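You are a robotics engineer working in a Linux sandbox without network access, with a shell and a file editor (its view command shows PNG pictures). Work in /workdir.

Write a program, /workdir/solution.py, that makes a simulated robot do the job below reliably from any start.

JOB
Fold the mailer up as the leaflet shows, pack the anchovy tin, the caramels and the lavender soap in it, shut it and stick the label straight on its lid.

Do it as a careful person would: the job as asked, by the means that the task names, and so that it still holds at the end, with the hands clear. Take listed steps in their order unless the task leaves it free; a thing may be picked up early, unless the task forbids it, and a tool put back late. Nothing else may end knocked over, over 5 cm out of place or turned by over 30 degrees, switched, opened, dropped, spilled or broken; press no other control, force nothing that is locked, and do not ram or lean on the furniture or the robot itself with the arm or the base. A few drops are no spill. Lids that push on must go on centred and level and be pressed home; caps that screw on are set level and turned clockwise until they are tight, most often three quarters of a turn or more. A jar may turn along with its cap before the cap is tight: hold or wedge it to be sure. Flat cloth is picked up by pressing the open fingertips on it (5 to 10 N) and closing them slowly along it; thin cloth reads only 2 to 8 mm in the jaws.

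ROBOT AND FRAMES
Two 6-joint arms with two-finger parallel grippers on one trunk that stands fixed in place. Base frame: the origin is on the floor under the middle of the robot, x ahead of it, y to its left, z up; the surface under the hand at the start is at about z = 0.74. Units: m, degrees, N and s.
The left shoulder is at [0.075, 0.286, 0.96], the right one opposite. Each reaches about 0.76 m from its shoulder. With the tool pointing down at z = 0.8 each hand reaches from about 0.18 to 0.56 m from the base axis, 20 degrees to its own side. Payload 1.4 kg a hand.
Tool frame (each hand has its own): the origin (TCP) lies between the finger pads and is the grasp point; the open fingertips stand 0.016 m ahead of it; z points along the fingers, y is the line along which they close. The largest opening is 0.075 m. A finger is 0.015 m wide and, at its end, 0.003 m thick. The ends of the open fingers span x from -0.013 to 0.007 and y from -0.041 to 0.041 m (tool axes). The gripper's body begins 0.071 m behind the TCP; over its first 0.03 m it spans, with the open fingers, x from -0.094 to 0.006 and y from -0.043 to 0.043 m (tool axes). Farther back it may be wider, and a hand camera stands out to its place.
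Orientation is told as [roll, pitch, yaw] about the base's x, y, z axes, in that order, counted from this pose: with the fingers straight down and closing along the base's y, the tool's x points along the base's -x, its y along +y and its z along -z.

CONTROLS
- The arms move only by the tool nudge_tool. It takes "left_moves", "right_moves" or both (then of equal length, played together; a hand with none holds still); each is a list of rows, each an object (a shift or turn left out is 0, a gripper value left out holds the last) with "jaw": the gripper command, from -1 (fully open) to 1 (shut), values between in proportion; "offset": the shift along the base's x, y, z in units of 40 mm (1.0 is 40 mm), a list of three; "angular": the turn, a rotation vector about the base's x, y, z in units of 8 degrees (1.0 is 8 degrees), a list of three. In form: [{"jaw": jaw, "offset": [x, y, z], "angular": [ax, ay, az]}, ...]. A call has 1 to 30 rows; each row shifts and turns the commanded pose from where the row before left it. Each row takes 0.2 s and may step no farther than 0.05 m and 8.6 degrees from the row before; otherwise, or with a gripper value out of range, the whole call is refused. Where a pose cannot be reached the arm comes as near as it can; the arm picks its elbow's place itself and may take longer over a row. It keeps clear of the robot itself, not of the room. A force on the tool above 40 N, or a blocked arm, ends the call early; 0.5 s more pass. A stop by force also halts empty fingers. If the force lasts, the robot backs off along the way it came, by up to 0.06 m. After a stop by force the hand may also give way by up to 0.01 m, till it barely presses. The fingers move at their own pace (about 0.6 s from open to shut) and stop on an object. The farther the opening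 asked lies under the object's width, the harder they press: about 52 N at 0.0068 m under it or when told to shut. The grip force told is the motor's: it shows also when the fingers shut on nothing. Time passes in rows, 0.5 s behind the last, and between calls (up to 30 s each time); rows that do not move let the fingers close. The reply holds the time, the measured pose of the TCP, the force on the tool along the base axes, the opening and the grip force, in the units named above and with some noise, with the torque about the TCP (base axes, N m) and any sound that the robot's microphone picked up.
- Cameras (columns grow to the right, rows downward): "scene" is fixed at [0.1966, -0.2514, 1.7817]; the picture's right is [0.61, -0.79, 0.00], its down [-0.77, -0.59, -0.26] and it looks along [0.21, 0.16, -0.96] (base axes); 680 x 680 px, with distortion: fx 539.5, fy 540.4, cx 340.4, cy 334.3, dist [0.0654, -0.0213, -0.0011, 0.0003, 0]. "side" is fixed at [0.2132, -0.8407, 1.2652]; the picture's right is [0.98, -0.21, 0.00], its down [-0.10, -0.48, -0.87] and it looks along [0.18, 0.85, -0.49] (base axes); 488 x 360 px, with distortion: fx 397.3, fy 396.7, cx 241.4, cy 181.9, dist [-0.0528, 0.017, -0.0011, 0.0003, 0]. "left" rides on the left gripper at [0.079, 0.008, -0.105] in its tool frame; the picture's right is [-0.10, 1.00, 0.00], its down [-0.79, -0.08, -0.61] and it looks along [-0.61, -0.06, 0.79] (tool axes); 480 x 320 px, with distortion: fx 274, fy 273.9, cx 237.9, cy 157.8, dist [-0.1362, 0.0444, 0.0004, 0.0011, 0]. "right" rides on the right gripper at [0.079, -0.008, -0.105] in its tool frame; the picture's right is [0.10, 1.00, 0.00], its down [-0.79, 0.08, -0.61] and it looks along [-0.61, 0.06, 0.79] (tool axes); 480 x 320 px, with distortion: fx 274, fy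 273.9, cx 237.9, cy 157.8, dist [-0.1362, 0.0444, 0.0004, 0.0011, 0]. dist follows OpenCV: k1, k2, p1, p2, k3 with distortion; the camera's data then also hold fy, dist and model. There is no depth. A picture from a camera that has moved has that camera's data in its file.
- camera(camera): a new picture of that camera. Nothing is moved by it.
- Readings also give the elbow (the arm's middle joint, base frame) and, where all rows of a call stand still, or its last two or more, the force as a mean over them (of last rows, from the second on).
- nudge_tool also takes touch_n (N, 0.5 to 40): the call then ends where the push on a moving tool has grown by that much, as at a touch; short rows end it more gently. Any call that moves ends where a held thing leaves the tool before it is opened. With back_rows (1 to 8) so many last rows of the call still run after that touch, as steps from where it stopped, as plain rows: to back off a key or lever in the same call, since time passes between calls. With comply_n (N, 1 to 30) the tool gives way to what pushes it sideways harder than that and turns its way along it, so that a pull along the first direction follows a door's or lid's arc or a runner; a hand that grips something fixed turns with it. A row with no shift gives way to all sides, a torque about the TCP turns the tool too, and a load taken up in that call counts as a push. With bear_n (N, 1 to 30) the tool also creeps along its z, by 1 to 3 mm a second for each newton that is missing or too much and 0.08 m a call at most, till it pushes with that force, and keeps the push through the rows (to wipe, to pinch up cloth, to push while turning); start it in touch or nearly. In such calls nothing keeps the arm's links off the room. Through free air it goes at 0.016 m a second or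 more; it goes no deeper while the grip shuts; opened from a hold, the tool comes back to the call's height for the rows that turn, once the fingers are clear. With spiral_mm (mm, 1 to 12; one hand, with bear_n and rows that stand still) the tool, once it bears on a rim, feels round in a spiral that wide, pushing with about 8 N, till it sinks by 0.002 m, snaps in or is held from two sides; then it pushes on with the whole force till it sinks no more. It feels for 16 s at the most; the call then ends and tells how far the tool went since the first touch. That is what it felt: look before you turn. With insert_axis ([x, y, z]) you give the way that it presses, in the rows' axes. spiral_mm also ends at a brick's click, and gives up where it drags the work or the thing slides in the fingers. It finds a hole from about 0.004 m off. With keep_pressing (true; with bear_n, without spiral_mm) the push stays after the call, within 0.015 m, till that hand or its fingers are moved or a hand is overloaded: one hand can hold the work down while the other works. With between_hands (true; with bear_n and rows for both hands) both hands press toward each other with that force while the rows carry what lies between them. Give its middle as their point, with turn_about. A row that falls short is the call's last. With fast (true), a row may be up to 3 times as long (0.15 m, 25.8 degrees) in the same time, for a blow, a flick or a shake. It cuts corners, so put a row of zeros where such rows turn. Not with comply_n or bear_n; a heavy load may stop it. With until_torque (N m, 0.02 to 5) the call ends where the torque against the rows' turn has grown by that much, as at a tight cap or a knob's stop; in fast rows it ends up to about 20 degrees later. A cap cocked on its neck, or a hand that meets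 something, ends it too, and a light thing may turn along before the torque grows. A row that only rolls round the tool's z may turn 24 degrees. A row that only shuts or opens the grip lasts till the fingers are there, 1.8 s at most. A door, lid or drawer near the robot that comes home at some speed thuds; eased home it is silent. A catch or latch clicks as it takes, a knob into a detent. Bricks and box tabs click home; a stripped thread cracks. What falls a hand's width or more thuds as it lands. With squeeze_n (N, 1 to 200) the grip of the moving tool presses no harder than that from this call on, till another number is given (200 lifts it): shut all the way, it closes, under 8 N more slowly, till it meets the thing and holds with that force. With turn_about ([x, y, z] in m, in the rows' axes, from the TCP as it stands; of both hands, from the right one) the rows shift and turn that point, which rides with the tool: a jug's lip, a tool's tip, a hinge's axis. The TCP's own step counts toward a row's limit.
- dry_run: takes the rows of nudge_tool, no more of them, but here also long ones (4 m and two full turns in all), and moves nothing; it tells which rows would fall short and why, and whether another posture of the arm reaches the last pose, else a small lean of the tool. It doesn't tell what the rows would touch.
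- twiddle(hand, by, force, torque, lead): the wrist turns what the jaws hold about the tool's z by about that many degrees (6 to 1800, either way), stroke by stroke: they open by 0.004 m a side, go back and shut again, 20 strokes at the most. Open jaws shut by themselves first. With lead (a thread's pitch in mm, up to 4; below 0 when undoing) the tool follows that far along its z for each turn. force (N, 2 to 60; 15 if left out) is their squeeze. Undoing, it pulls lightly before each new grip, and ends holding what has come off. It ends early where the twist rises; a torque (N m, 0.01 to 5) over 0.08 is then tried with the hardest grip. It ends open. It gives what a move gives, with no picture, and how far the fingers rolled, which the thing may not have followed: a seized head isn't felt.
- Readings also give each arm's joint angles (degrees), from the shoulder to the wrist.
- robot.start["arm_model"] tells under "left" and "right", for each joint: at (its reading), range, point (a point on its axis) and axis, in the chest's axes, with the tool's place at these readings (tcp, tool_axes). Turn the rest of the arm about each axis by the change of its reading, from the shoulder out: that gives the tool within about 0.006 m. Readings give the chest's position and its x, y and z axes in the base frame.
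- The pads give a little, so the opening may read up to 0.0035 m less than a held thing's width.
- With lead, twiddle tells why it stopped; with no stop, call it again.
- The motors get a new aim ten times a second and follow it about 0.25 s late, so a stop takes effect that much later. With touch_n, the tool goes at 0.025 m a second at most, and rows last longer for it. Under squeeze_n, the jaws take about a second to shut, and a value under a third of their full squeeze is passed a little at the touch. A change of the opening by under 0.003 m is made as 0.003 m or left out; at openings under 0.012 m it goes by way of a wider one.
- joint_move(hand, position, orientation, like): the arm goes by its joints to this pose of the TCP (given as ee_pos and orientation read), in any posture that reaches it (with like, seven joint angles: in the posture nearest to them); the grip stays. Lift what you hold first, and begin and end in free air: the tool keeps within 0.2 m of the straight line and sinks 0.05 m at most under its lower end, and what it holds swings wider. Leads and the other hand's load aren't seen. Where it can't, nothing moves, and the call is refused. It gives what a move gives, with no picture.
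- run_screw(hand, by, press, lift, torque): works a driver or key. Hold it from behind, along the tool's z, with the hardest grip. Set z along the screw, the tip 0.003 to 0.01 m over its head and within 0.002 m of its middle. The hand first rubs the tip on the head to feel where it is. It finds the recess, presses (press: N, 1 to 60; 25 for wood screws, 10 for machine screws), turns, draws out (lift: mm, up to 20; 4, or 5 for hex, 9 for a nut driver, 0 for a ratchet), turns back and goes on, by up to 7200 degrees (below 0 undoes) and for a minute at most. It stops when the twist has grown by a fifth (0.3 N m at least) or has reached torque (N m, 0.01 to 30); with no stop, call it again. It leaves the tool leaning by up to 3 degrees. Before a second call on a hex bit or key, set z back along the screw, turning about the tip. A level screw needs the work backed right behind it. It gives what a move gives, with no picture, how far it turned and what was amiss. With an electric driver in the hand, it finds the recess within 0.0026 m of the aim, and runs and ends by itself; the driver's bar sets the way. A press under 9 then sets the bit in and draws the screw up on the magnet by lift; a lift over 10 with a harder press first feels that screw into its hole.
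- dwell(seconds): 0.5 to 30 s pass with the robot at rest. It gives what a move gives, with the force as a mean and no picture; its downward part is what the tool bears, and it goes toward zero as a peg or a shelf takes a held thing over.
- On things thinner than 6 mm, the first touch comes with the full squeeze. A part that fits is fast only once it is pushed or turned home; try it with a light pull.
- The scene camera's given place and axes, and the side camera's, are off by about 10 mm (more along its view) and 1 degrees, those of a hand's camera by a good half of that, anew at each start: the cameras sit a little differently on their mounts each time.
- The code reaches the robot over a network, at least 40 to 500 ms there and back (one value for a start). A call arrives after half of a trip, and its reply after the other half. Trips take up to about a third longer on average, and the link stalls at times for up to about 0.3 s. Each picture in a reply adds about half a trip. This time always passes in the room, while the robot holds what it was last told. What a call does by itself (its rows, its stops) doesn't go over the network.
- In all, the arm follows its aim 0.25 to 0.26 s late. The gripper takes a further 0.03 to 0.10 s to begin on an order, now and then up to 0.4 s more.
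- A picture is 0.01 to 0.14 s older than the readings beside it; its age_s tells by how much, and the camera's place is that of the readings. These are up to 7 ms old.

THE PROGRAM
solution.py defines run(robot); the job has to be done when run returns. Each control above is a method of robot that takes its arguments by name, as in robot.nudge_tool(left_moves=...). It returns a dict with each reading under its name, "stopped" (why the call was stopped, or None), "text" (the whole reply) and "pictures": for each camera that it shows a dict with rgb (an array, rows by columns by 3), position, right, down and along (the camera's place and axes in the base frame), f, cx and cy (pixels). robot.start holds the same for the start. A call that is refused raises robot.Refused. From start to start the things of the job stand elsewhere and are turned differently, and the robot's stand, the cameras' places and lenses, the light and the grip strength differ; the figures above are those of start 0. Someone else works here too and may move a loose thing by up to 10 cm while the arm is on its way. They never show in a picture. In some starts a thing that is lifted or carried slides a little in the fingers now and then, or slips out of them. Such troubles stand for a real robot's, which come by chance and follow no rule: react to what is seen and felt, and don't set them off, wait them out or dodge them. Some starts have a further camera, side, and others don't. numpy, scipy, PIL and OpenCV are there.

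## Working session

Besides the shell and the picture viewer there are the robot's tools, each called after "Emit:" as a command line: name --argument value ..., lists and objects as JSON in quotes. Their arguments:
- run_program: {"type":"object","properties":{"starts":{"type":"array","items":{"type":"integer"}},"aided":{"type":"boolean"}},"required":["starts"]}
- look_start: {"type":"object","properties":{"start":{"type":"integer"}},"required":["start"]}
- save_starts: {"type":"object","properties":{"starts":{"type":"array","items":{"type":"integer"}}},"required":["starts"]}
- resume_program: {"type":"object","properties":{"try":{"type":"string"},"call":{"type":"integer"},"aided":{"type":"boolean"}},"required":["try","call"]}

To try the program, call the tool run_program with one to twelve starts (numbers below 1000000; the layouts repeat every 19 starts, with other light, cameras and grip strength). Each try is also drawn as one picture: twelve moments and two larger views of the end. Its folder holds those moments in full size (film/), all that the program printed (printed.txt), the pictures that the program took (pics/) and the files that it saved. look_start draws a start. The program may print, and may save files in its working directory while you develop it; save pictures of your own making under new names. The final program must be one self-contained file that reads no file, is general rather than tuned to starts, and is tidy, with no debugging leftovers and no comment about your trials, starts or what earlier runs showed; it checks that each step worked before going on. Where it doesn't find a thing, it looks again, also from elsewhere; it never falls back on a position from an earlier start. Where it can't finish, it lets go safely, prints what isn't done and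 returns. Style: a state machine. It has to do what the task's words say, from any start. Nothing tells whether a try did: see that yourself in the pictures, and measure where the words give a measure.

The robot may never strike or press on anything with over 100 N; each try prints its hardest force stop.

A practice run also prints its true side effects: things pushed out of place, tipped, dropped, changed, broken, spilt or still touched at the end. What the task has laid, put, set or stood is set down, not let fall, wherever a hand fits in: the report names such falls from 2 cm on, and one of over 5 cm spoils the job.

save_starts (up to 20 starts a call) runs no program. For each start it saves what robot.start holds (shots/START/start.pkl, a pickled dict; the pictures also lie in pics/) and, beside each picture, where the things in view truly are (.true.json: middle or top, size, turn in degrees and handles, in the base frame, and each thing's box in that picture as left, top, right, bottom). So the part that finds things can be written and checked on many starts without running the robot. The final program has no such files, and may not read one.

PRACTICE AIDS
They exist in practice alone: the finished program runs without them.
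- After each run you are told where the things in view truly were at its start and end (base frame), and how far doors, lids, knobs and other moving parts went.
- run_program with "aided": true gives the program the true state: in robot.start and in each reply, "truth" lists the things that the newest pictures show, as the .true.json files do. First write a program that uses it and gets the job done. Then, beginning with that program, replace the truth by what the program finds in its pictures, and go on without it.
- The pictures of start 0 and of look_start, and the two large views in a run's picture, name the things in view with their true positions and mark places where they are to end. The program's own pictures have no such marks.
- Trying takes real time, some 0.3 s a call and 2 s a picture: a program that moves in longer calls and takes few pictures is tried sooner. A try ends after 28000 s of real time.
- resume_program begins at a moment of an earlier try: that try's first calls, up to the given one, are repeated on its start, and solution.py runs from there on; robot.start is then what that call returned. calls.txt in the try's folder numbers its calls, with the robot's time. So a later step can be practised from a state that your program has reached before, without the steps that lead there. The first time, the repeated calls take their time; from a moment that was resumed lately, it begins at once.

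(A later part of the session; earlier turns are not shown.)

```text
truly, at the start (base frame, m): mailer middle [0.38, 0.076, 0.741], turned -93.0 degrees; anchovy tin middle [0.377, 0.377, 0.749], turned 27.0 degrees; mailer inside top [0.384, 0.076, 0.743], turned -93.0 degrees; caramels middle [0.592, 0.329, 0.749], turned -65.0 degrees; lavender soap middle [0.614, -0.124, 0.749], turned -94.0 degrees; label middle [0.432, -0.218, 0.815], turned -64.0 degrees; mailer left front ear middle [0.296, 0.201, 0.742], turned to 0.0 degrees (shut 90.0, open 0.0); mailer left wall top middle [0.387, 0.241, 0.742], turned to -0.0 degrees (shut 90.0, open 0.0); mailer left outer wall middle [0.385, 0.206, 0.742], turned to 0.0 degrees (shut 90.0, open 0.0); mailer left inner wall middle [0.389, 0.275, 0.742], turned to -0.0 degrees (shut 90.0, open 0.0); mailer front wall middle [0.289, 0.08, 0.741], turned to -0.0 degrees (shut 90.0, open 0.0); mailer left back ear middle [0.474, 0.193, 0.742], turned to 0.0 degrees (shut 90.0, open 0.0); mailer back wall middle [0.47, 0.072, 0.741], turned to 0.0 degrees (shut 90.0, open 0.0); mailer left lid wing middle [0.564, 0.178, 0.742], turned to 0.0 degrees (shut 90.0, open 0.0); label feeder middle [0.465, -0.202, 0.777], turned -64.0 degrees; mailer right front ear middle [0.285, -0.041, 0.741], turned to -0.0 degrees (shut 90.0, open 0.0)
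truly, at the end (base frame, m): label middle [0.398, -0.015, 0.804], turned -85.0 degrees; label feeder middle [0.462, -0.214, 0.777], turned -75.0 degrees; mailer left wall top middle [0.391, 0.1, 0.804], turned to 94.2 degrees (shut 90.0, open 0.0); mailer right wall top middle [0.403, -0.09, 0.804], turned to 92.9 degrees (shut 90.0, open 0.0); mailer left outer wall middle [0.391, 0.103, 0.773], turned to 89.6 degrees (shut 90.0, open 0.0); mailer left lid wing middle [0.392, 0.092, 0.779], turned to 89.7 degrees (shut 90.0, open 0.0); mailer left inner wall middle [0.392, 0.096, 0.773], turned to 85.1 degrees (shut 90.0, open 0.0); mailer right outer wall middle [0.403, -0.093, 0.773], turned to 89.6 degrees (shut 90.0, open 0.0); mailer right lid wing middle [0.403, -0.082, 0.779], turned to 89.0 degrees (shut 90.0, open 0.0); mailer right inner wall middle [0.403, -0.086, 0.773], turned to 86.4 degrees (shut 90.0, open 0.0); mailer lid middle [0.397, 0.005, 0.802], turned to 91.2 degrees (shut 90.0, open 0.0); mailer front wall middle [0.338, 0.001, 0.773], turned to 89.3 degrees (shut 90.0, open 0.0); mailer tuck flap middle [0.341, 0.002, 0.772], turned to 88.4 degrees (shut 90.0, open 0.0); mailer back wall middle [0.455, 0.009, 0.773], turned to 91.1 degrees (shut 90.0, open 0.0)
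truly, parts that move: mailer left front ear turns from 90 (shut) to 0 (open) degrees: 0 at the start, -32.5 to 141.8 on the way, 89.5 at the end; mailer left wall top turns from 90 (shut) to 0 (open) degrees: -0 at the start, -0.1 to 98.3 on the way, 94.2 at the end; mailer left outer wall turns from 90 (shut) to 0 (open) degrees: 0 at the start, -0.5 to 90.4 on the way, 89.6 at the end; mailer left inner wall turns from 90 (shut) to 0 (open) degrees: -0 at the start, -0 to 106.8 on the way, 85.1 at the end; mailer front wall turns from 90 (shut) to 0 (open) degrees: -0 at the start, -0 to 148.1 on the way, 89.3 at the end; mailer left back ear turns from 90 (shut) to 0 (open) degrees: 0 at the start, -29.6 to 139.8 on the way, 90 at the end; mailer back wall turns from 90 (shut) to 0 (open) degrees: 0 at the start, 0 to 100.6 on the way, 91.1 at the end; mailer left lid wing turns from 90 (shut) to 0 (open) degrees: 0 at the start, -7 to 151.1 on the way, 89.7 at the end
236 s: crease the front and back walls
361 s: raise the back wall
555 s: stand the back wall up
618 s: stand the front wall up
688 s: stand the front wall up
751 s: fold the right front ear in
818 s: fold the left front ear in
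934 s: fold the right back ear in
1048 s: fold the left back ear in
1112 s: raise the right side
1190 s: roll the right side in
1387 s: raise the left side
1460 s: roll the left side in
1536 s: pack the anchovy tin
1572 s: pack the caramels
1617 s: pack the lavender soap
While working (pack the lavender soap): the lavender soap doesn't follow the fingers
1832 s: pack the lavender soap
1917 s: draw the goods off the walls
1917 s: fold the right wing in
1993 s: fold the left wing in
2062 s: crease the tuck flap
2170 s: shut the lid
2258 s: stick the label on
The mailer is folded, packed, shut and labelled.

start 350: the program ran to its end; ended at 2008 s after 1270 calls; force stops 0; side effects: none; picture: runs/119_start350/film.png
truly, at the start (base frame, m): mailer middle [0.411, 0.067, 0.741], turned -118.0 degrees; anchovy tin middle [0.375, 0.447, 0.749], turned -127.0 degrees; mailer inside top [0.414, 0.065, 0.743], turned -118.0 degrees; caramels middle [0.614, 0.415, 0.749], turned 38.0 degrees; lavender soap middle [0.337, -0.286, 0.749], turned 137.0 degrees; label middle [0.565, -0.229, 0.815], turned -103.0 degrees; mailer right inner wall middle [0.318, -0.109, 0.741], turned to 0.0 degrees (shut 90.0, open 0.0); mailer right wall top middle [0.334, -0.079, 0.741], turned to 0.0 degrees (shut 90.0, open 0.0); mailer right front ear middle [0.275, 0.001, 0.741], turned to -0.0 degrees (shut 90.0, open 0.0); mailer right outer wall middle [0.35, -0.048, 0.741], turned to -0.0 degrees (shut 90.0, open 0.0); mailer left front ear middle [0.389, 0.215, 0.741], turned to -0.0 degrees (shut 90.0, open 0.0); mailer front wall middle [0.331, 0.109, 0.741], turned to 0.0 degrees (shut 90.0, open 0.0); mailer left outer wall middle [0.472, 0.182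, 0.741], turned to -0.0 degrees (shut 90.0, open 0.0); mailer right back ear middle [0.433, -0.082, 0.741], turned to 0.0 degrees (shut 90.0, open 0.0); mailer left wall top middle [0.488, 0.212, 0.741], turned to 0.0 degrees (shut 90.0, open 0.0); mailer left inner wall middle [0.504, 0.243, 0.741], turned to 0.0 degrees (shut 90.0, open 0.0)
truly, at the end (base frame, m): mailer middle [0.388, -0.001, 0.741], turned -86.0 degrees; label middle [0.392, -0.025, 0.804], turned -84.0 degrees; mailer left wall top middle [0.38, 0.094, 0.804], turned to 93.2 degrees (shut 90.0, open 0.0); mailer right wall top middle [0.395, -0.096, 0.804], turned to 93.1 degrees (shut 90.0, open 0.0); mailer left outer wall middle [0.38, 0.097, 0.773], turned to 89.6 degrees (shut 90.0, open 0.0); mailer left lid wing middle [0.382, 0.086, 0.779], turned to 89.0 degrees (shut 90.0, open 0.0); mailer left inner wall middle [0.381, 0.09, 0.773], turned to 86.2 degrees (shut 90.0, open 0.0); mailer right outer wall middle [0.395, -0.099, 0.773], turned to 89.6 degrees (shut 90.0, open 0.0); mailer right lid wing middle [0.395, -0.088, 0.779], turned to 90.0 degrees (shut 90.0, open 0.0); mailer right inner wall middle [0.395, -0.092, 0.773], turned to 86.2 degrees (shut 90.0, open 0.0); mailer lid middle [0.388, -0.001, 0.802], turned to 91.2 degrees (shut 90.0, open 0.0); mailer front wall middle [0.328, -0.006, 0.773], turned to 89.3 degrees (shut 90.0, open 0.0); mailer tuck flap middle [0.331, -0.005, 0.772], turned to 88.4 degrees (shut 90.0, open 0.0); mailer back wall middle [0.446, 0.003, 0.773], turned to 91.1 degrees (shut 90.0, open 0.0); label feeder middle [0.601, -0.237, 0.777], turned -103.0 degrees
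truly, parts that move: mailer right inner wall turns from 90 (shut) to 0 (open) degrees: 0 at the start, 0 to 110 on the way, 86.2 at the end; mailer right wall top turns from 90 (shut) to 0 (open) degrees: 0 at the start, -0.1 to 99.1 on the way, 93.1 at the end; mailer right front ear turns from 90 (shut) to 0 (open) degrees: -0 at the start, -24.4 to 141.9 on the way, 89.5 at the end; mailer right outer wall turns from 90 (shut) to 0 (open) degrees: -0 at the start, -0 to 90.4 on the way, 89.6 at the end; mailer left front ear turns from 90 (shut) to 0 (open) degrees: -0 at the start, -24.4 to 144.7 on the way, 89.5 at the end; mailer front wall turns from 90 (shut) to 0 (open) degrees: 0 at the start, -0.1 to 145.2 on the way, 89.3 at the end; mailer left outer wall turns from 90 (shut) to 0 (open) degrees: -0 at the start, -0 to 90.4 on the way, 89.6 at the end; mailer right back ear turns from 90 (shut) to 0 (open) degrees: 0 at the start, -31.7 to 138 on the way, 89.5 at the end
208 s: crease the front and back walls
334 s: raise the back wall
397 s: stand the back wall up
468 s: stand the front wall up
546 s: fold the right front ear in
736 s: fold the left front ear in
804 s: fold the right back ear in
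934 s: fold the left back ear in
1000 s: raise the right side
1083 s: roll the right side in
1222 s: raise the left side
1304 s: roll the left side in
1385 s: pack the anchovy tin
1429 s: pack the caramels
1476 s: pack the lavender soap
1518 s: draw the goods off the walls
1547 s: fold the right wing in
1623 s: fold the left wing in
1694 s: fold the left wing in
1765 s: crease the tuck flap
1830 s: shut the lid
1894 s: stick the label on
The mailer is folded, packed, shut and labelled.

start 351: the program ran to its end; ended at 1977 s after 1205 calls; force stops 0; side effects: none; picture: runs/119_start351/film.png
truly, at the start (base frame, m): mailer middle [0.382, 0.047, 0.741], turned -116.0 degrees; anchovy tin middle [0.397, 0.31, 0.749], turned 29.0 degrees; mailer inside top [0.385, 0.045, 0.743], turned -116.0 degrees; caramels middle [0.633, 0.18, 0.749], turned 17.0 degrees; lavender soap middle [0.362, -0.424, 0.749], turned 20.0 degrees; label middle [0.63, -0.281, 0.815], turned -65.0 degrees; mailer right inner wall middle [0.295, -0.132, 0.741], turned to 0.0 degrees (shut 90.0, open 0.0); mailer right wall top middle [0.31, -0.101, 0.741], turned to 0.0 degrees (shut 90.0, open 0.0); mailer right outer wall middle [0.325, -0.07, 0.741], turned to -0.0 degrees (shut 90.0, open 0.0); mailer right back ear middle [0.409, -0.101, 0.741], turned to 0.0 degrees (shut 90.0, open 0.0); mailer right front ear middle [0.249, -0.023, 0.741], turned to -0.0 degrees (shut 90.0, open 0.0); mailer right lid wing middle [0.496, -0.131, 0.741], turned to 0.0 degrees (shut 90.0, open 0.0); mailer back wall middle [0.463, 0.008, 0.741], turned to -0.0 degrees (shut 90.0, open 0.0); mailer front wall middle [0.301, 0.086, 0.741], turned to 0.0 degrees (shut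 90.0, open 0.0); mailer left front ear middle [0.354, 0.195, 0.741], turned to -0.0 degrees (shut 90.0, open 0.0); mailer lid middle [0.543, -0.031, 0.741], turned to -0.0 degrees (shut 90.0, open 0.0)
truly, at the end (base frame, m): label middle [0.391, -0.035, 0.804], turned -94.0 degrees; mailer right wall top middle [0.385, -0.106, 0.804], turned to 92.8 degrees (shut 90.0, open 0.0); mailer left wall top middle [0.399, 0.084, 0.804], turned to 93.5 degrees (shut 90.0, open 0.0); mailer right outer wall middle [0.385, -0.109, 0.773], turned to 89.6 degrees (shut 90.0, open 0.0); mailer left outer wall middle [0.4, 0.087, 0.773], turned to 89.6 degrees (shut 90.0, open 0.0); mailer right lid wing middle [0.386, -0.098, 0.779], turned to 89.0 degrees (shut 90.0, open 0.0); mailer right inner wall middle [0.385, -0.102, 0.773], turned to 86.5 degrees (shut 90.0, open 0.0); mailer left inner wall middle [0.399, 0.08, 0.773], turned to 85.8 degrees (shut 90.0, open 0.0); mailer left lid wing middle [0.399, 0.075, 0.779], turned to 91.3 degrees (shut 90.0, open 0.0); mailer lid middle [0.393, -0.011, 0.802], turned to 91.2 degrees (shut 90.0, open 0.0); mailer front wall middle [0.333, -0.007, 0.773], turned to 89.3 degrees (shut 90.0, open 0.0); mailer tuck flap middle [0.336, -0.007, 0.772], turned to 88.4 degrees (shut 90.0, open 0.0); mailer back wall middle [0.45, -0.015, 0.773], turned to 91.1 degrees (shut 90.0, open 0.0); label feeder middle [0.664, -0.266, 0.777], turned -65.0 degrees
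truly, parts that move: mailer right inner wall turns from 90 (shut) to 0 (open) degrees: 0 at the start, 0 to 110.1 on the way, 86.5 at the end; mailer right wall top turns from 90 (shut) to 0 (open) degrees: 0 at the start, 0 to 98.1 on the way, 92.8 at the end; mailer right outer wall turns from 90 (shut) to 0 (open) degrees: -0 at the start, -0 to 90.4 on the way, 89.6 at the end; mailer right back ear turns from 90 (shut) to 0 (open) degrees: 0 at the start, -34.2 to 136.5 on the way, 89.5 at the end; mailer right front ear turns from 90 (shut) to 0 (open) degrees: -0 at the start, -61.7 to 138.8 on the way, 89.5 at the end; mailer right lid wing turns from 90 (shut) to 0 (open) degrees: 0 at the start, 0 to 148.6 on the way, 89 at the end; mailer back wall turns from 90 (shut) to 0 (open) degrees: -0 at the start, -0 to 100.5 on the way, 91.1 at the end; mailer front wall turns from 90 (shut) to 0 (open) degrees: 0 at the start, 0 to 156.1 on the way, 89.3 at the end
92 s: crease the front and back walls
264 s: raise the back wall
329 s: stand the back wall up
500 s: stand the front wall up
570 s: stand the back wall up
636 s: stand the front wall up
703 s: fold the right front ear in
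778 s: fold the left front ear in
851 s: fold the right back ear in
984 s: fold the left back ear in
1052 s: raise the right side
1134 s: roll the right side in
1274 s: raise the left side
1357 s: roll the left side in
1442 s: pack the anchovy tin
1484 s: pack the caramels
1534 s: pack the lavender soap
1575 s: draw the goods off the walls
1575 s: fold the right wing in
1658 s: fold the left wing in
1733 s: crease the tuck flap
1799 s: shut the lid
1860 s: stick the label on
The mailer is folded, packed, shut and labelled.

start 352: the program ran to its end; ended at 932 s after 505 calls; force stops 1, the hardest at 40 N; side effects: none; picture: runs/119_start352/film.png
truly, at the start (base frame, m): mailer middle [0.378, 0.157, 0.741], turned -87.0 degrees; anchovy tin middle [0.54, 0.411, 0.749], turned -138.0 degrees; mailer inside top [0.382, 0.158, 0.743], turned -87.0 degrees; caramels middle [0.525, 0.599, 0.749], turned 34.0 degrees; lavender soap middle [0.454, -0.16, 0.749], turned 96.0 degrees; label middle [0.571, -0.074, 0.815], turned -104.0 degrees; mailer left front ear middle [0.282, 0.273, 0.741], turned to -0.0 degrees (shut 90.0, open 0.0); mailer left outer wall middle [0.37, 0.287, 0.741], turned to -0.0 degrees (shut 90.0, open 0.0); mailer left wall top middle [0.368, 0.322, 0.741], turned to 0.0 degrees (shut 90.0, open 0.0); mailer left inner wall middle [0.366, 0.356, 0.741], turned to 0.0 degrees (shut 90.0, open 0.0); mailer front wall middle [0.288, 0.152, 0.741], turned to 0.0 degrees (shut 90.0, open 0.0); mailer left back ear middle [0.46, 0.284, 0.741], turned to 0.0 degrees (shut 90.0, open 0.0); mailer back wall middle [0.469, 0.163, 0.741], turned to -0.0 degrees (shut 90.0, open 0.0); mailer right front ear middle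 [0.296, 0.031, 0.741], turned to -0.0 degrees (shut 90.0, open 0.0); mailer left lid wing middle [0.551, 0.278, 0.741], turned to 0.0 degrees (shut 90.0, open 0.0); mailer right outer wall middle [0.386, 0.028, 0.741], turned to -0.0 degrees (shut 90.0, open 0.0)
truly, at the end (base frame, m): mailer middle [0.418, 0.183, 0.764], turned -43.0 degrees; anchovy tin middle [0.393, 0.6, 0.749], turned -140.0 degrees; mailer inside top [0.421, 0.187, 0.763], turned -43.0 degrees; caramels middle [0.525, 0.599, 0.749], turned 34.0 degrees; lavender soap middle [0.454, -0.16, 0.749], turned 96.0 degrees; label middle [0.571, -0.074, 0.815], turned -104.0 degrees; mailer left inner wall middle [0.274, 0.321, 0.765], turned to 0.0 degrees (shut 90.0, open 0.0); mailer left wall top middle [0.299, 0.297, 0.765], turned to 0.0 degrees (shut 90.0, open 0.0); mailer left back ear middle [0.389, 0.329, 0.742], turned to 0.0 degrees (shut 90.0, open 0.0); mailer left outer wall middle [0.324, 0.273, 0.764], turned to 1.0 degrees (shut 90.0, open 0.0); mailer right front ear middle [0.449, 0.04, 0.797], turned to -0.0 degrees (shut 90.0, open 0.0); mailer left lid wing middle [0.459, 0.387, 0.742], turned to 0.1 degrees (shut 90.0, open 0.0); mailer front wall middle [0.361, 0.123, 0.797], turned to 1.0 degrees (shut 90.0, open 0.0); mailer left front ear middle [0.273, 0.207, 0.797], turned to -0.0 degrees (shut 90.0, open 0.0); mailer back wall middle [0.478, 0.246, 0.742], turned to 21.3 degrees (shut 90.0, open 0.0); mailer right outer wall middle [0.513, 0.094, 0.764], turned to -0.0 degrees (shut 90.0, open 0.0)
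truly, parts that move: mailer left front ear turns from 90 (shut) to 0 (open) degrees: -0 at the start, -0 to -0 on the way, -0 at the end; mailer left outer wall turns from 90 (shut) to 0 (open) degrees: -0 at the start, -0 to 4 on the way, 1 at the end; mailer left wall top turns from 90 (shut) to 0 (open) degrees: 0 at the start, 0 to 0 on the way, 0 at the end; mailer left inner wall turns from 90 (shut) to 0 (open) degrees: 0 at the start, 0 to 0 on the way, 0 at the end; mailer front wall turns from 90 (shut) to 0 (open) degrees: 0 at the start, -0.1 to 6.9 on the way, 1 at the end; mailer left back ear turns from 90 (shut) to 0 (open) degrees: 0 at the start, -1.1 to 1.3 on the way, 0 at the end; mailer back wall turns from 90 (shut) to 0 (open) degrees: -0 at the start, -0 to 61.2 on the way, 21.3 at the end; mailer right front ear turns from 90 (shut) to 0 (open) degrees: -0 at the start, -0 to -0 on the way, -0 at the end
205 s: crease the front and back walls
While working (crease the front and back walls): stopped in row 3 (left hand): the force on the tool passed its limit at 40 N (the readings are from after the stop); the commanded pose is now the measured one
While arranging (crease the front and back walls): the mailer can't be seen
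While arranging (crease the front and back walls): the mailer can't be seen
While arranging (crease the front and back walls): the mailer can't be seen
While arranging (crease the front and back walls): the mailer can't be seen
While arranging (crease the front and back walls): the mailer can't be seen
While arranging (crease the front and back walls): the mailer can't be seen
While arranging (crease the front and back walls): the mailer can't be seen
While arranging (crease the front and back walls): the mailer can't be seen
While arranging (crease the front and back walls): the mailer can't be seen
While arranging (crease the front and back walls): the mailer can't be seen
While arranging (crease the front and back walls): the mailer can't be seen
Not done: crease the front and back walls; raise the back wall; stand the back wall up; stand the front wall up; fold the right front ear in; fold the left front ear in; fold the right back ear in; fold the left back ear in; raise the right side; roll the right side in; raise the left side; roll the left side in; pack the anchovy tin; pack the caramels; pack the lavender soap; draw the goods off the walls; fold the right wing in; fold the left wing in; crease the tuck flap; shut the lid; stick the label on

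start 353: the program ran to its end; ended at 1362 s after 755 calls; force stops 0; side effects: none; picture: runs/119_start353/film.png
truly, at the start (base frame, m): mailer middle [0.373, 0.103, 0.741], turned -38.0 degrees; anchovy tin middle [0.471, 0.585, 0.749], turned -140.0 degrees; mailer inside top [0.376, 0.106, 0.743], turned -38.0 degrees; caramels middle [0.285, 0.364, 0.749], turned 105.0 degrees; lavender soap middle [0.427, -0.344, 0.749], turned -38.0 degrees; label middle [0.627, -0.211, 0.815], turned -119.0 degrees; mailer left back ear middle [0.332, 0.248, 0.741], turned to 0.0 degrees (shut 90.0, open 0.0); mailer left wall top middle [0.243, 0.204, 0.741], turned to 0.0 degrees (shut 90.0, open 0.0); mailer left outer wall middle [0.27, 0.183, 0.741], turned to -0.0 degrees (shut 90.0, open 0.0); mailer left inner wall middle [0.216, 0.225, 0.741], turned to 0.0 degrees (shut 90.0, open 0.0); mailer left lid wing middle [0.396, 0.313, 0.741], turned to 0.0 degrees (shut 90.0, open 0.0); mailer back wall middle [0.429, 0.175, 0.741], turned to -0.0 degrees (shut 90.0, open 0.0); mailer left front ear middle [0.223, 0.107, 0.741], turned to -0.0 degrees (shut 90.0, open 0.0); mailer lid middle [0.483, 0.245, 0.741], turned to -0.0 degrees (shut 90.0, open 0.0); mailer front wall middle [0.318, 0.032, 0.741], turned to 0.0 degrees (shut 90.0, open 0.0); mailer tuck flap middle [0.535, 0.313, 0.741], turned to -0.0 degrees (shut 90.0, open 0.0)
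truly, at the end (base frame, m): mailer middle [0.377, 0.073, 0.742], turned -54.0 degrees; anchovy tin middle [0.471, 0.585, 0.749], turned -140.0 degrees; mailer inside top [0.38, 0.075, 0.743], turned -54.0 degrees; caramels middle [0.285, 0.364, 0.749], turned 105.0 degrees; lavender soap middle [0.427, -0.344, 0.749], turned -38.0 degrees; label middle [0.627, -0.211, 0.815], turned -119.0 degrees; mailer right front ear middle [0.375, -0.077, 0.742], turned to 0.0 degrees (shut 90.0, open 0.0); mailer left inner wall middle [0.261, 0.235, 0.742], turned to -0.0 degrees (shut 90.0, open 0.0); mailer left back ear middle [0.379, 0.224, 0.742], turned to 0.2 degrees (shut 90.0, open 0.0); mailer left wall top middle [0.281, 0.207, 0.742], turned to -0.0 degrees (shut 90.0, open 0.0); mailer left lid wing middle [0.459, 0.268, 0.742], turned to 0.2 degrees (shut 90.0, open 0.0); mailer front wall middle [0.304, 0.021, 0.742], turned to -0.0 degrees (shut 90.0, open 0.0); mailer left outer wall middle [0.301, 0.179, 0.742], turned to 0.0 degrees (shut 90.0, open 0.0); mailer right wall top middle [0.473, -0.061, 0.742], turned to -0.0 degrees (shut 90.0, open 0.0); mailer right outer wall middle [0.453, -0.032, 0.742], turned to 0.0 degrees (shut 90.0, open 0.0); mailer right inner wall middle [0.493, -0.089, 0.742], turned to -0.0 degrees (shut 90.0, open 0.0)
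truly, parts that move: mailer left back ear turns from 90 (shut) to 0 (open) degrees: 0 at the start, 0 to 0.2 on the way, 0.2 at the end; mailer left wall top turns from 90 (shut) to 0 (open) degrees: 0 at the start, 0 to 0 on the way, -0 at the end; mailer left outer wall turns from 90 (shut) to 0 (open) degrees: -0 at the start, -0 to -0 on the way, 0 at the end; mailer left inner wall turns from 90 (shut) to 0 (open) degrees: 0 at the start, 0 to 0 on the way, -0 at the end; mailer left lid wing turns from 90 (shut) to 0 (open) degrees: 0 at the start, 0 to 0.2 on the way, 0.2 at the end; mailer back wall turns from 90 (shut) to 0 (open) degrees: -0 at the start, -0 to -0 on the way, -0 at the end; mailer left front ear turns from 90 (shut) to 0 (open) degrees: -0 at the start, -0 to -0 on the way, 0 at the end; mailer lid turns from 90 (shut) to 0 (open) degrees: -0 at the start, -0 to 0.1 on the way, 0.1 at the end
97 s: crease the front and back walls
While working (crease the front and back walls): the front edge of the blank didn't come up
350 s: crease the front and back walls
While working (crease the front and back walls): the front edge of the blank didn't come up
493 s: crease the front and back walls
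While working (crease the front and back walls): the front edge of the blank didn't come up
668 s: crease the front and back walls
While working (crease the front and back walls): the front edge of the blank didn't come up
841 s: crease the front and back walls
While working (crease the front and back walls): the front edge of the blank didn't come up
1013 s: crease the front and back walls
While working (crease the front and back walls): the front edge of the blank didn't come up
1188 s: crease the front and back walls
While working (crease the front and back walls): the front edge of the blank didn't come up
Not done: crease the front and back walls; raise the back wall; stand the back wall up; stand the front wall up; fold the right front ear in; fold the left front ear in; fold the right back ear in; fold the left back ear in; raise the right side; roll the right side in; raise the left side; roll the left side in; pack the anchovy tin; pack the caramels; pack the lavender soap; draw the goods off the walls; fold the right wing in; fold the left wing in; crease the tuck flap; shut the lid; stick the label on
```

```bash
cd /workdir; cmp solution.py /tmp/sol_119.py; ls runs/119_start353 runs/119_start353/film; ls runs/119_start353/pics | wc -l; cat dev/rig2.py; cat dev/res.sh dev/full.sh
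```

```text
runs/119_start353:
calls.txt
film
film.png
pics
printed.txt
solution.py

runs/119_start353/film:
00_0s.png
01_98s.png
02_216s.png
03_367s.png
04_534s.png
05_668s.png
06_818s.png
07_990s.png
08_1062s.png
09_1188s.png
10_1271s.png
11_1362s.png
376
"""Harness for the vision-driven program: tracing against truth, snapshots, look logs."""
from devrun import *
from sol import *
import time,copy,traceback
cv2.setNumThreads(1)
NAMES={'mailer front wall':'front','mailer back wall':'back','mailer lid':'lid','mailer tuck flap':'tuck'}
for h in HANDS:
    NAMES.update({f'mailer {h} front ear':f'{h} front ear',f'mailer {h} back ear':f'{h} back ear',f'mailer {h} lid wing':f'{h} wing',f'mailer {h} outer wall':f'{h} outer',f'mailer {h} wall top':f'{h} top',f'mailer {h} inner wall':f'{h} inner'})
AB={n:(''.join(w[0] for w in n.split()).upper()) for n in CREASES}
def true_pose(spy,n):
    t=spy.truth.get('label' if n=='feeder' else n)
    return t and on_table(*t['centre'][:2],t['yaw']+90*(n in('mailer','feeder','label')))
def felt(self):
    """The force with which the tip pushes, from how far the joints are held back."""
    levers = self.levers(self.q)
    torque = (self.wanted() - self.q) * STIFFNESS + levers.T @ self.push
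    trust = 1 / (FRICTION * STIFFNESS)
    return np.linalg.lstsq(levers.T * trust[:, None], torque * trust, rcond=None)[0]
Arm.felt=felt
def _trace(self,text,hand=None,tip=TIP):
    spy=getattr(self.hands,'robot',None)
    if spy is None: return
    s=''
    if text=='caught':
        if not isinstance(sys.exc_info()[1],Trouble): traceback.print_exc(file=sys.stdout)
        return
    if hand:
        a=self.hands[hand];I=inverse(self.box)
        s=f" {hand[0]} {place(I@a.pose,tip)*1e3} miss {(place(I@a.goal,tip)-place(I@a.pose,tip))*1e3} felt {I[:3,:3]@a.felt()}"
    print(f"  [{spy.n}] {text}{s}")
Worker.trace=_trace
_view=Sight.view
def view(self,camera,picture=None):
    v=_view(self,camera,picture);spy=self.hands.robot;v.n=getattr(spy,'n',0)
    if hasattr(spy,'fresh'): v.fresh=set(spy.fresh)
    return v
Sight.view=view
_locate=Worker.locate
def locate(self,thing,stirred=0.0,slack={},anywhere=False):
    spy=self.hands.robot
    if spy is None: return _locate(self,thing,stirred,slack,anywhere)
    rec=(thing,stirred,slack,self.sight.state.copy(),self.sight.doubt.astype(np.float32),dict(self.sight.heights),self.sight.root,dict(self.angles),[v.n for v in self.views])
    for v in self.views:
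        if v.n not in spy.views:
            w=copy.copy(v);w.rgb=cv2.imencode('.png',np.clip(v.rgb*150,0,255).astype(np.uint8))[1];w.hidden=cv2.imencode('.png',v.hidden.astype(np.uint8))[1];w.shades={};spy.views[v.n]=1;pickle.dump(('view',v.n,w),spy.looks)
    t0=time.time();ok=_locate(self,thing,stirred,slack,anywhere);fresh=set().union(*[v.fresh for v in self.views]);pickle.dump(('look',spy.n,rec,spy.truth,fresh),spy.looks);spy.looks.flush()
    s=f"  [{spy.n}] SEE {thing} {'' if ok else 'UNSEEN'}"
    if thing in self.sight.heights:
        P=self.sight.pose(thing);T=true_pose(spy,thing) if thing!='feeder' or not getattr(self,'peeled',0) else None;s+=' %.0f %.0f y%.1f'%(*P[:2,3]*1e3,heading(P))
        if T is not None: s+=' err %.0f %.0f %.1f'%(*(P-T)[:2,3]*1e3,wrap(heading(P)-heading(T),180 if thing in GOODS else 360))
    if thing=='mailer':
        tr={NAMES[n]:t['now'] for n,t in spy.truth.items() if n in NAMES and n in fresh};last=spy.__dict__.setdefault('lastA',{})
        for c,a in self.angles.items():
            if abs(a-last.get(c,0))>2 or (c in tr and abs(a-tr[c])>4): s+=f" {AB[c]}={a:.0f}"+(f"({tr[c]:.0f})" if c in tr else '');last[c]=a
    print(s,'%.1fs'%(time.time()-t0));return ok
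Worker.locate=locate
def top():
    return getattr(S,'Job',Worker)
def begin(robot,run=None,n=0):
    spy=Spy(robot,n);spy.views={};spy.looks=open('looks.pkl','wb');pickle.dump(('start',robot.start),spy.looks);sys.stdout=open('trace.txt','w',buffering=1)
    if run is None: w=top()(Hands(spy))
    else:
        w,tr=restore(run,n);w.__class__=top();w.hands.robot=spy;spy.truth={**tr,**spy.truth};w.views=[]
        if 'rolled' in w.__dict__: w.square=set();w.locked=set();[w.lock(h) for h in w.__dict__.pop('rolled')]
        for k,v in top()(w.hands).__dict__.items(): w.__dict__.setdefault(k,v)
        if isinstance(w.mishaps,int): w.mishaps=[]
        if isinstance(w.stowed,set): w.stowed={n:w.bed(n) for n in w.stowed}
    return w,spy
def keep(w):
    v=w.views;w.views=[];st=w.__dict__.pop('step',None);snap((w,w.hands.robot.truth),w.hands);w.views=v;w.step=st
def drive(w,state='choosing',until=None,most=99,mishaps=3,tries=3):
    """Run the state machine; stop before a step whose name holds `until`."""
    spy=w.hands.robot;n=0;n0=spy.n;t0=time.time()
    try:
        while state:
            if state=='choosing' and spy.n>n0: keep(w)
            if state=='recovering' and len(w.mishaps)>mishaps or state=='arranging' and w.attempts[w.step.name]>tries: break
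            if state=='arranging':
                n+=1
                if n>most or until and until in w.step.name: break
            if hasattr(w,'advance'): state=w.advance(state)
            else: state=getattr(w,state)()
    except Exception: traceback.print_exc(file=sys.stdout)
    finally: print('END',state,spy.n,'%.0fs'%(time.time()-t0),time.strftime('%H:%M'),spy.angles(),'|',spy.box());finish(spy)
_init=Trouble.__init__
def _ti(s,*a): _init(s,*a);print('  !!',*a,[f.name for f in traceback.extract_stack()][-6:-1])
Trouble.__init__=_ti
def finish(spy):
    import resource
    print('cpu %.0fs mem %dMB'%(time.process_time(),resource.getrusage(0).ru_maxrss/1024));sys.stdout.flush();sys.stdout=sys.__stdout__
#!/bin/bash
# res.sh RUN_start CALL "drive args"
cat > /workdir/solution.py <<EOT
import sys; sys.path.insert(0,'/workdir/dev')
from rig2 import *
def run(robot):
    w,spy=begin(robot,'$1',$2); drive(w,$3)
EOT
cat /workdir/solution.py
#!/bin/bash
cat > /workdir/solution.py <<EOF
import sys; sys.path.insert(0,'/workdir/dev')
from rig2 import *
def run(robot):
    w,spy=begin(robot); drive(w,'surveying',mishaps=8,tries=5)
EOF
cat /workdir/solution.py
```

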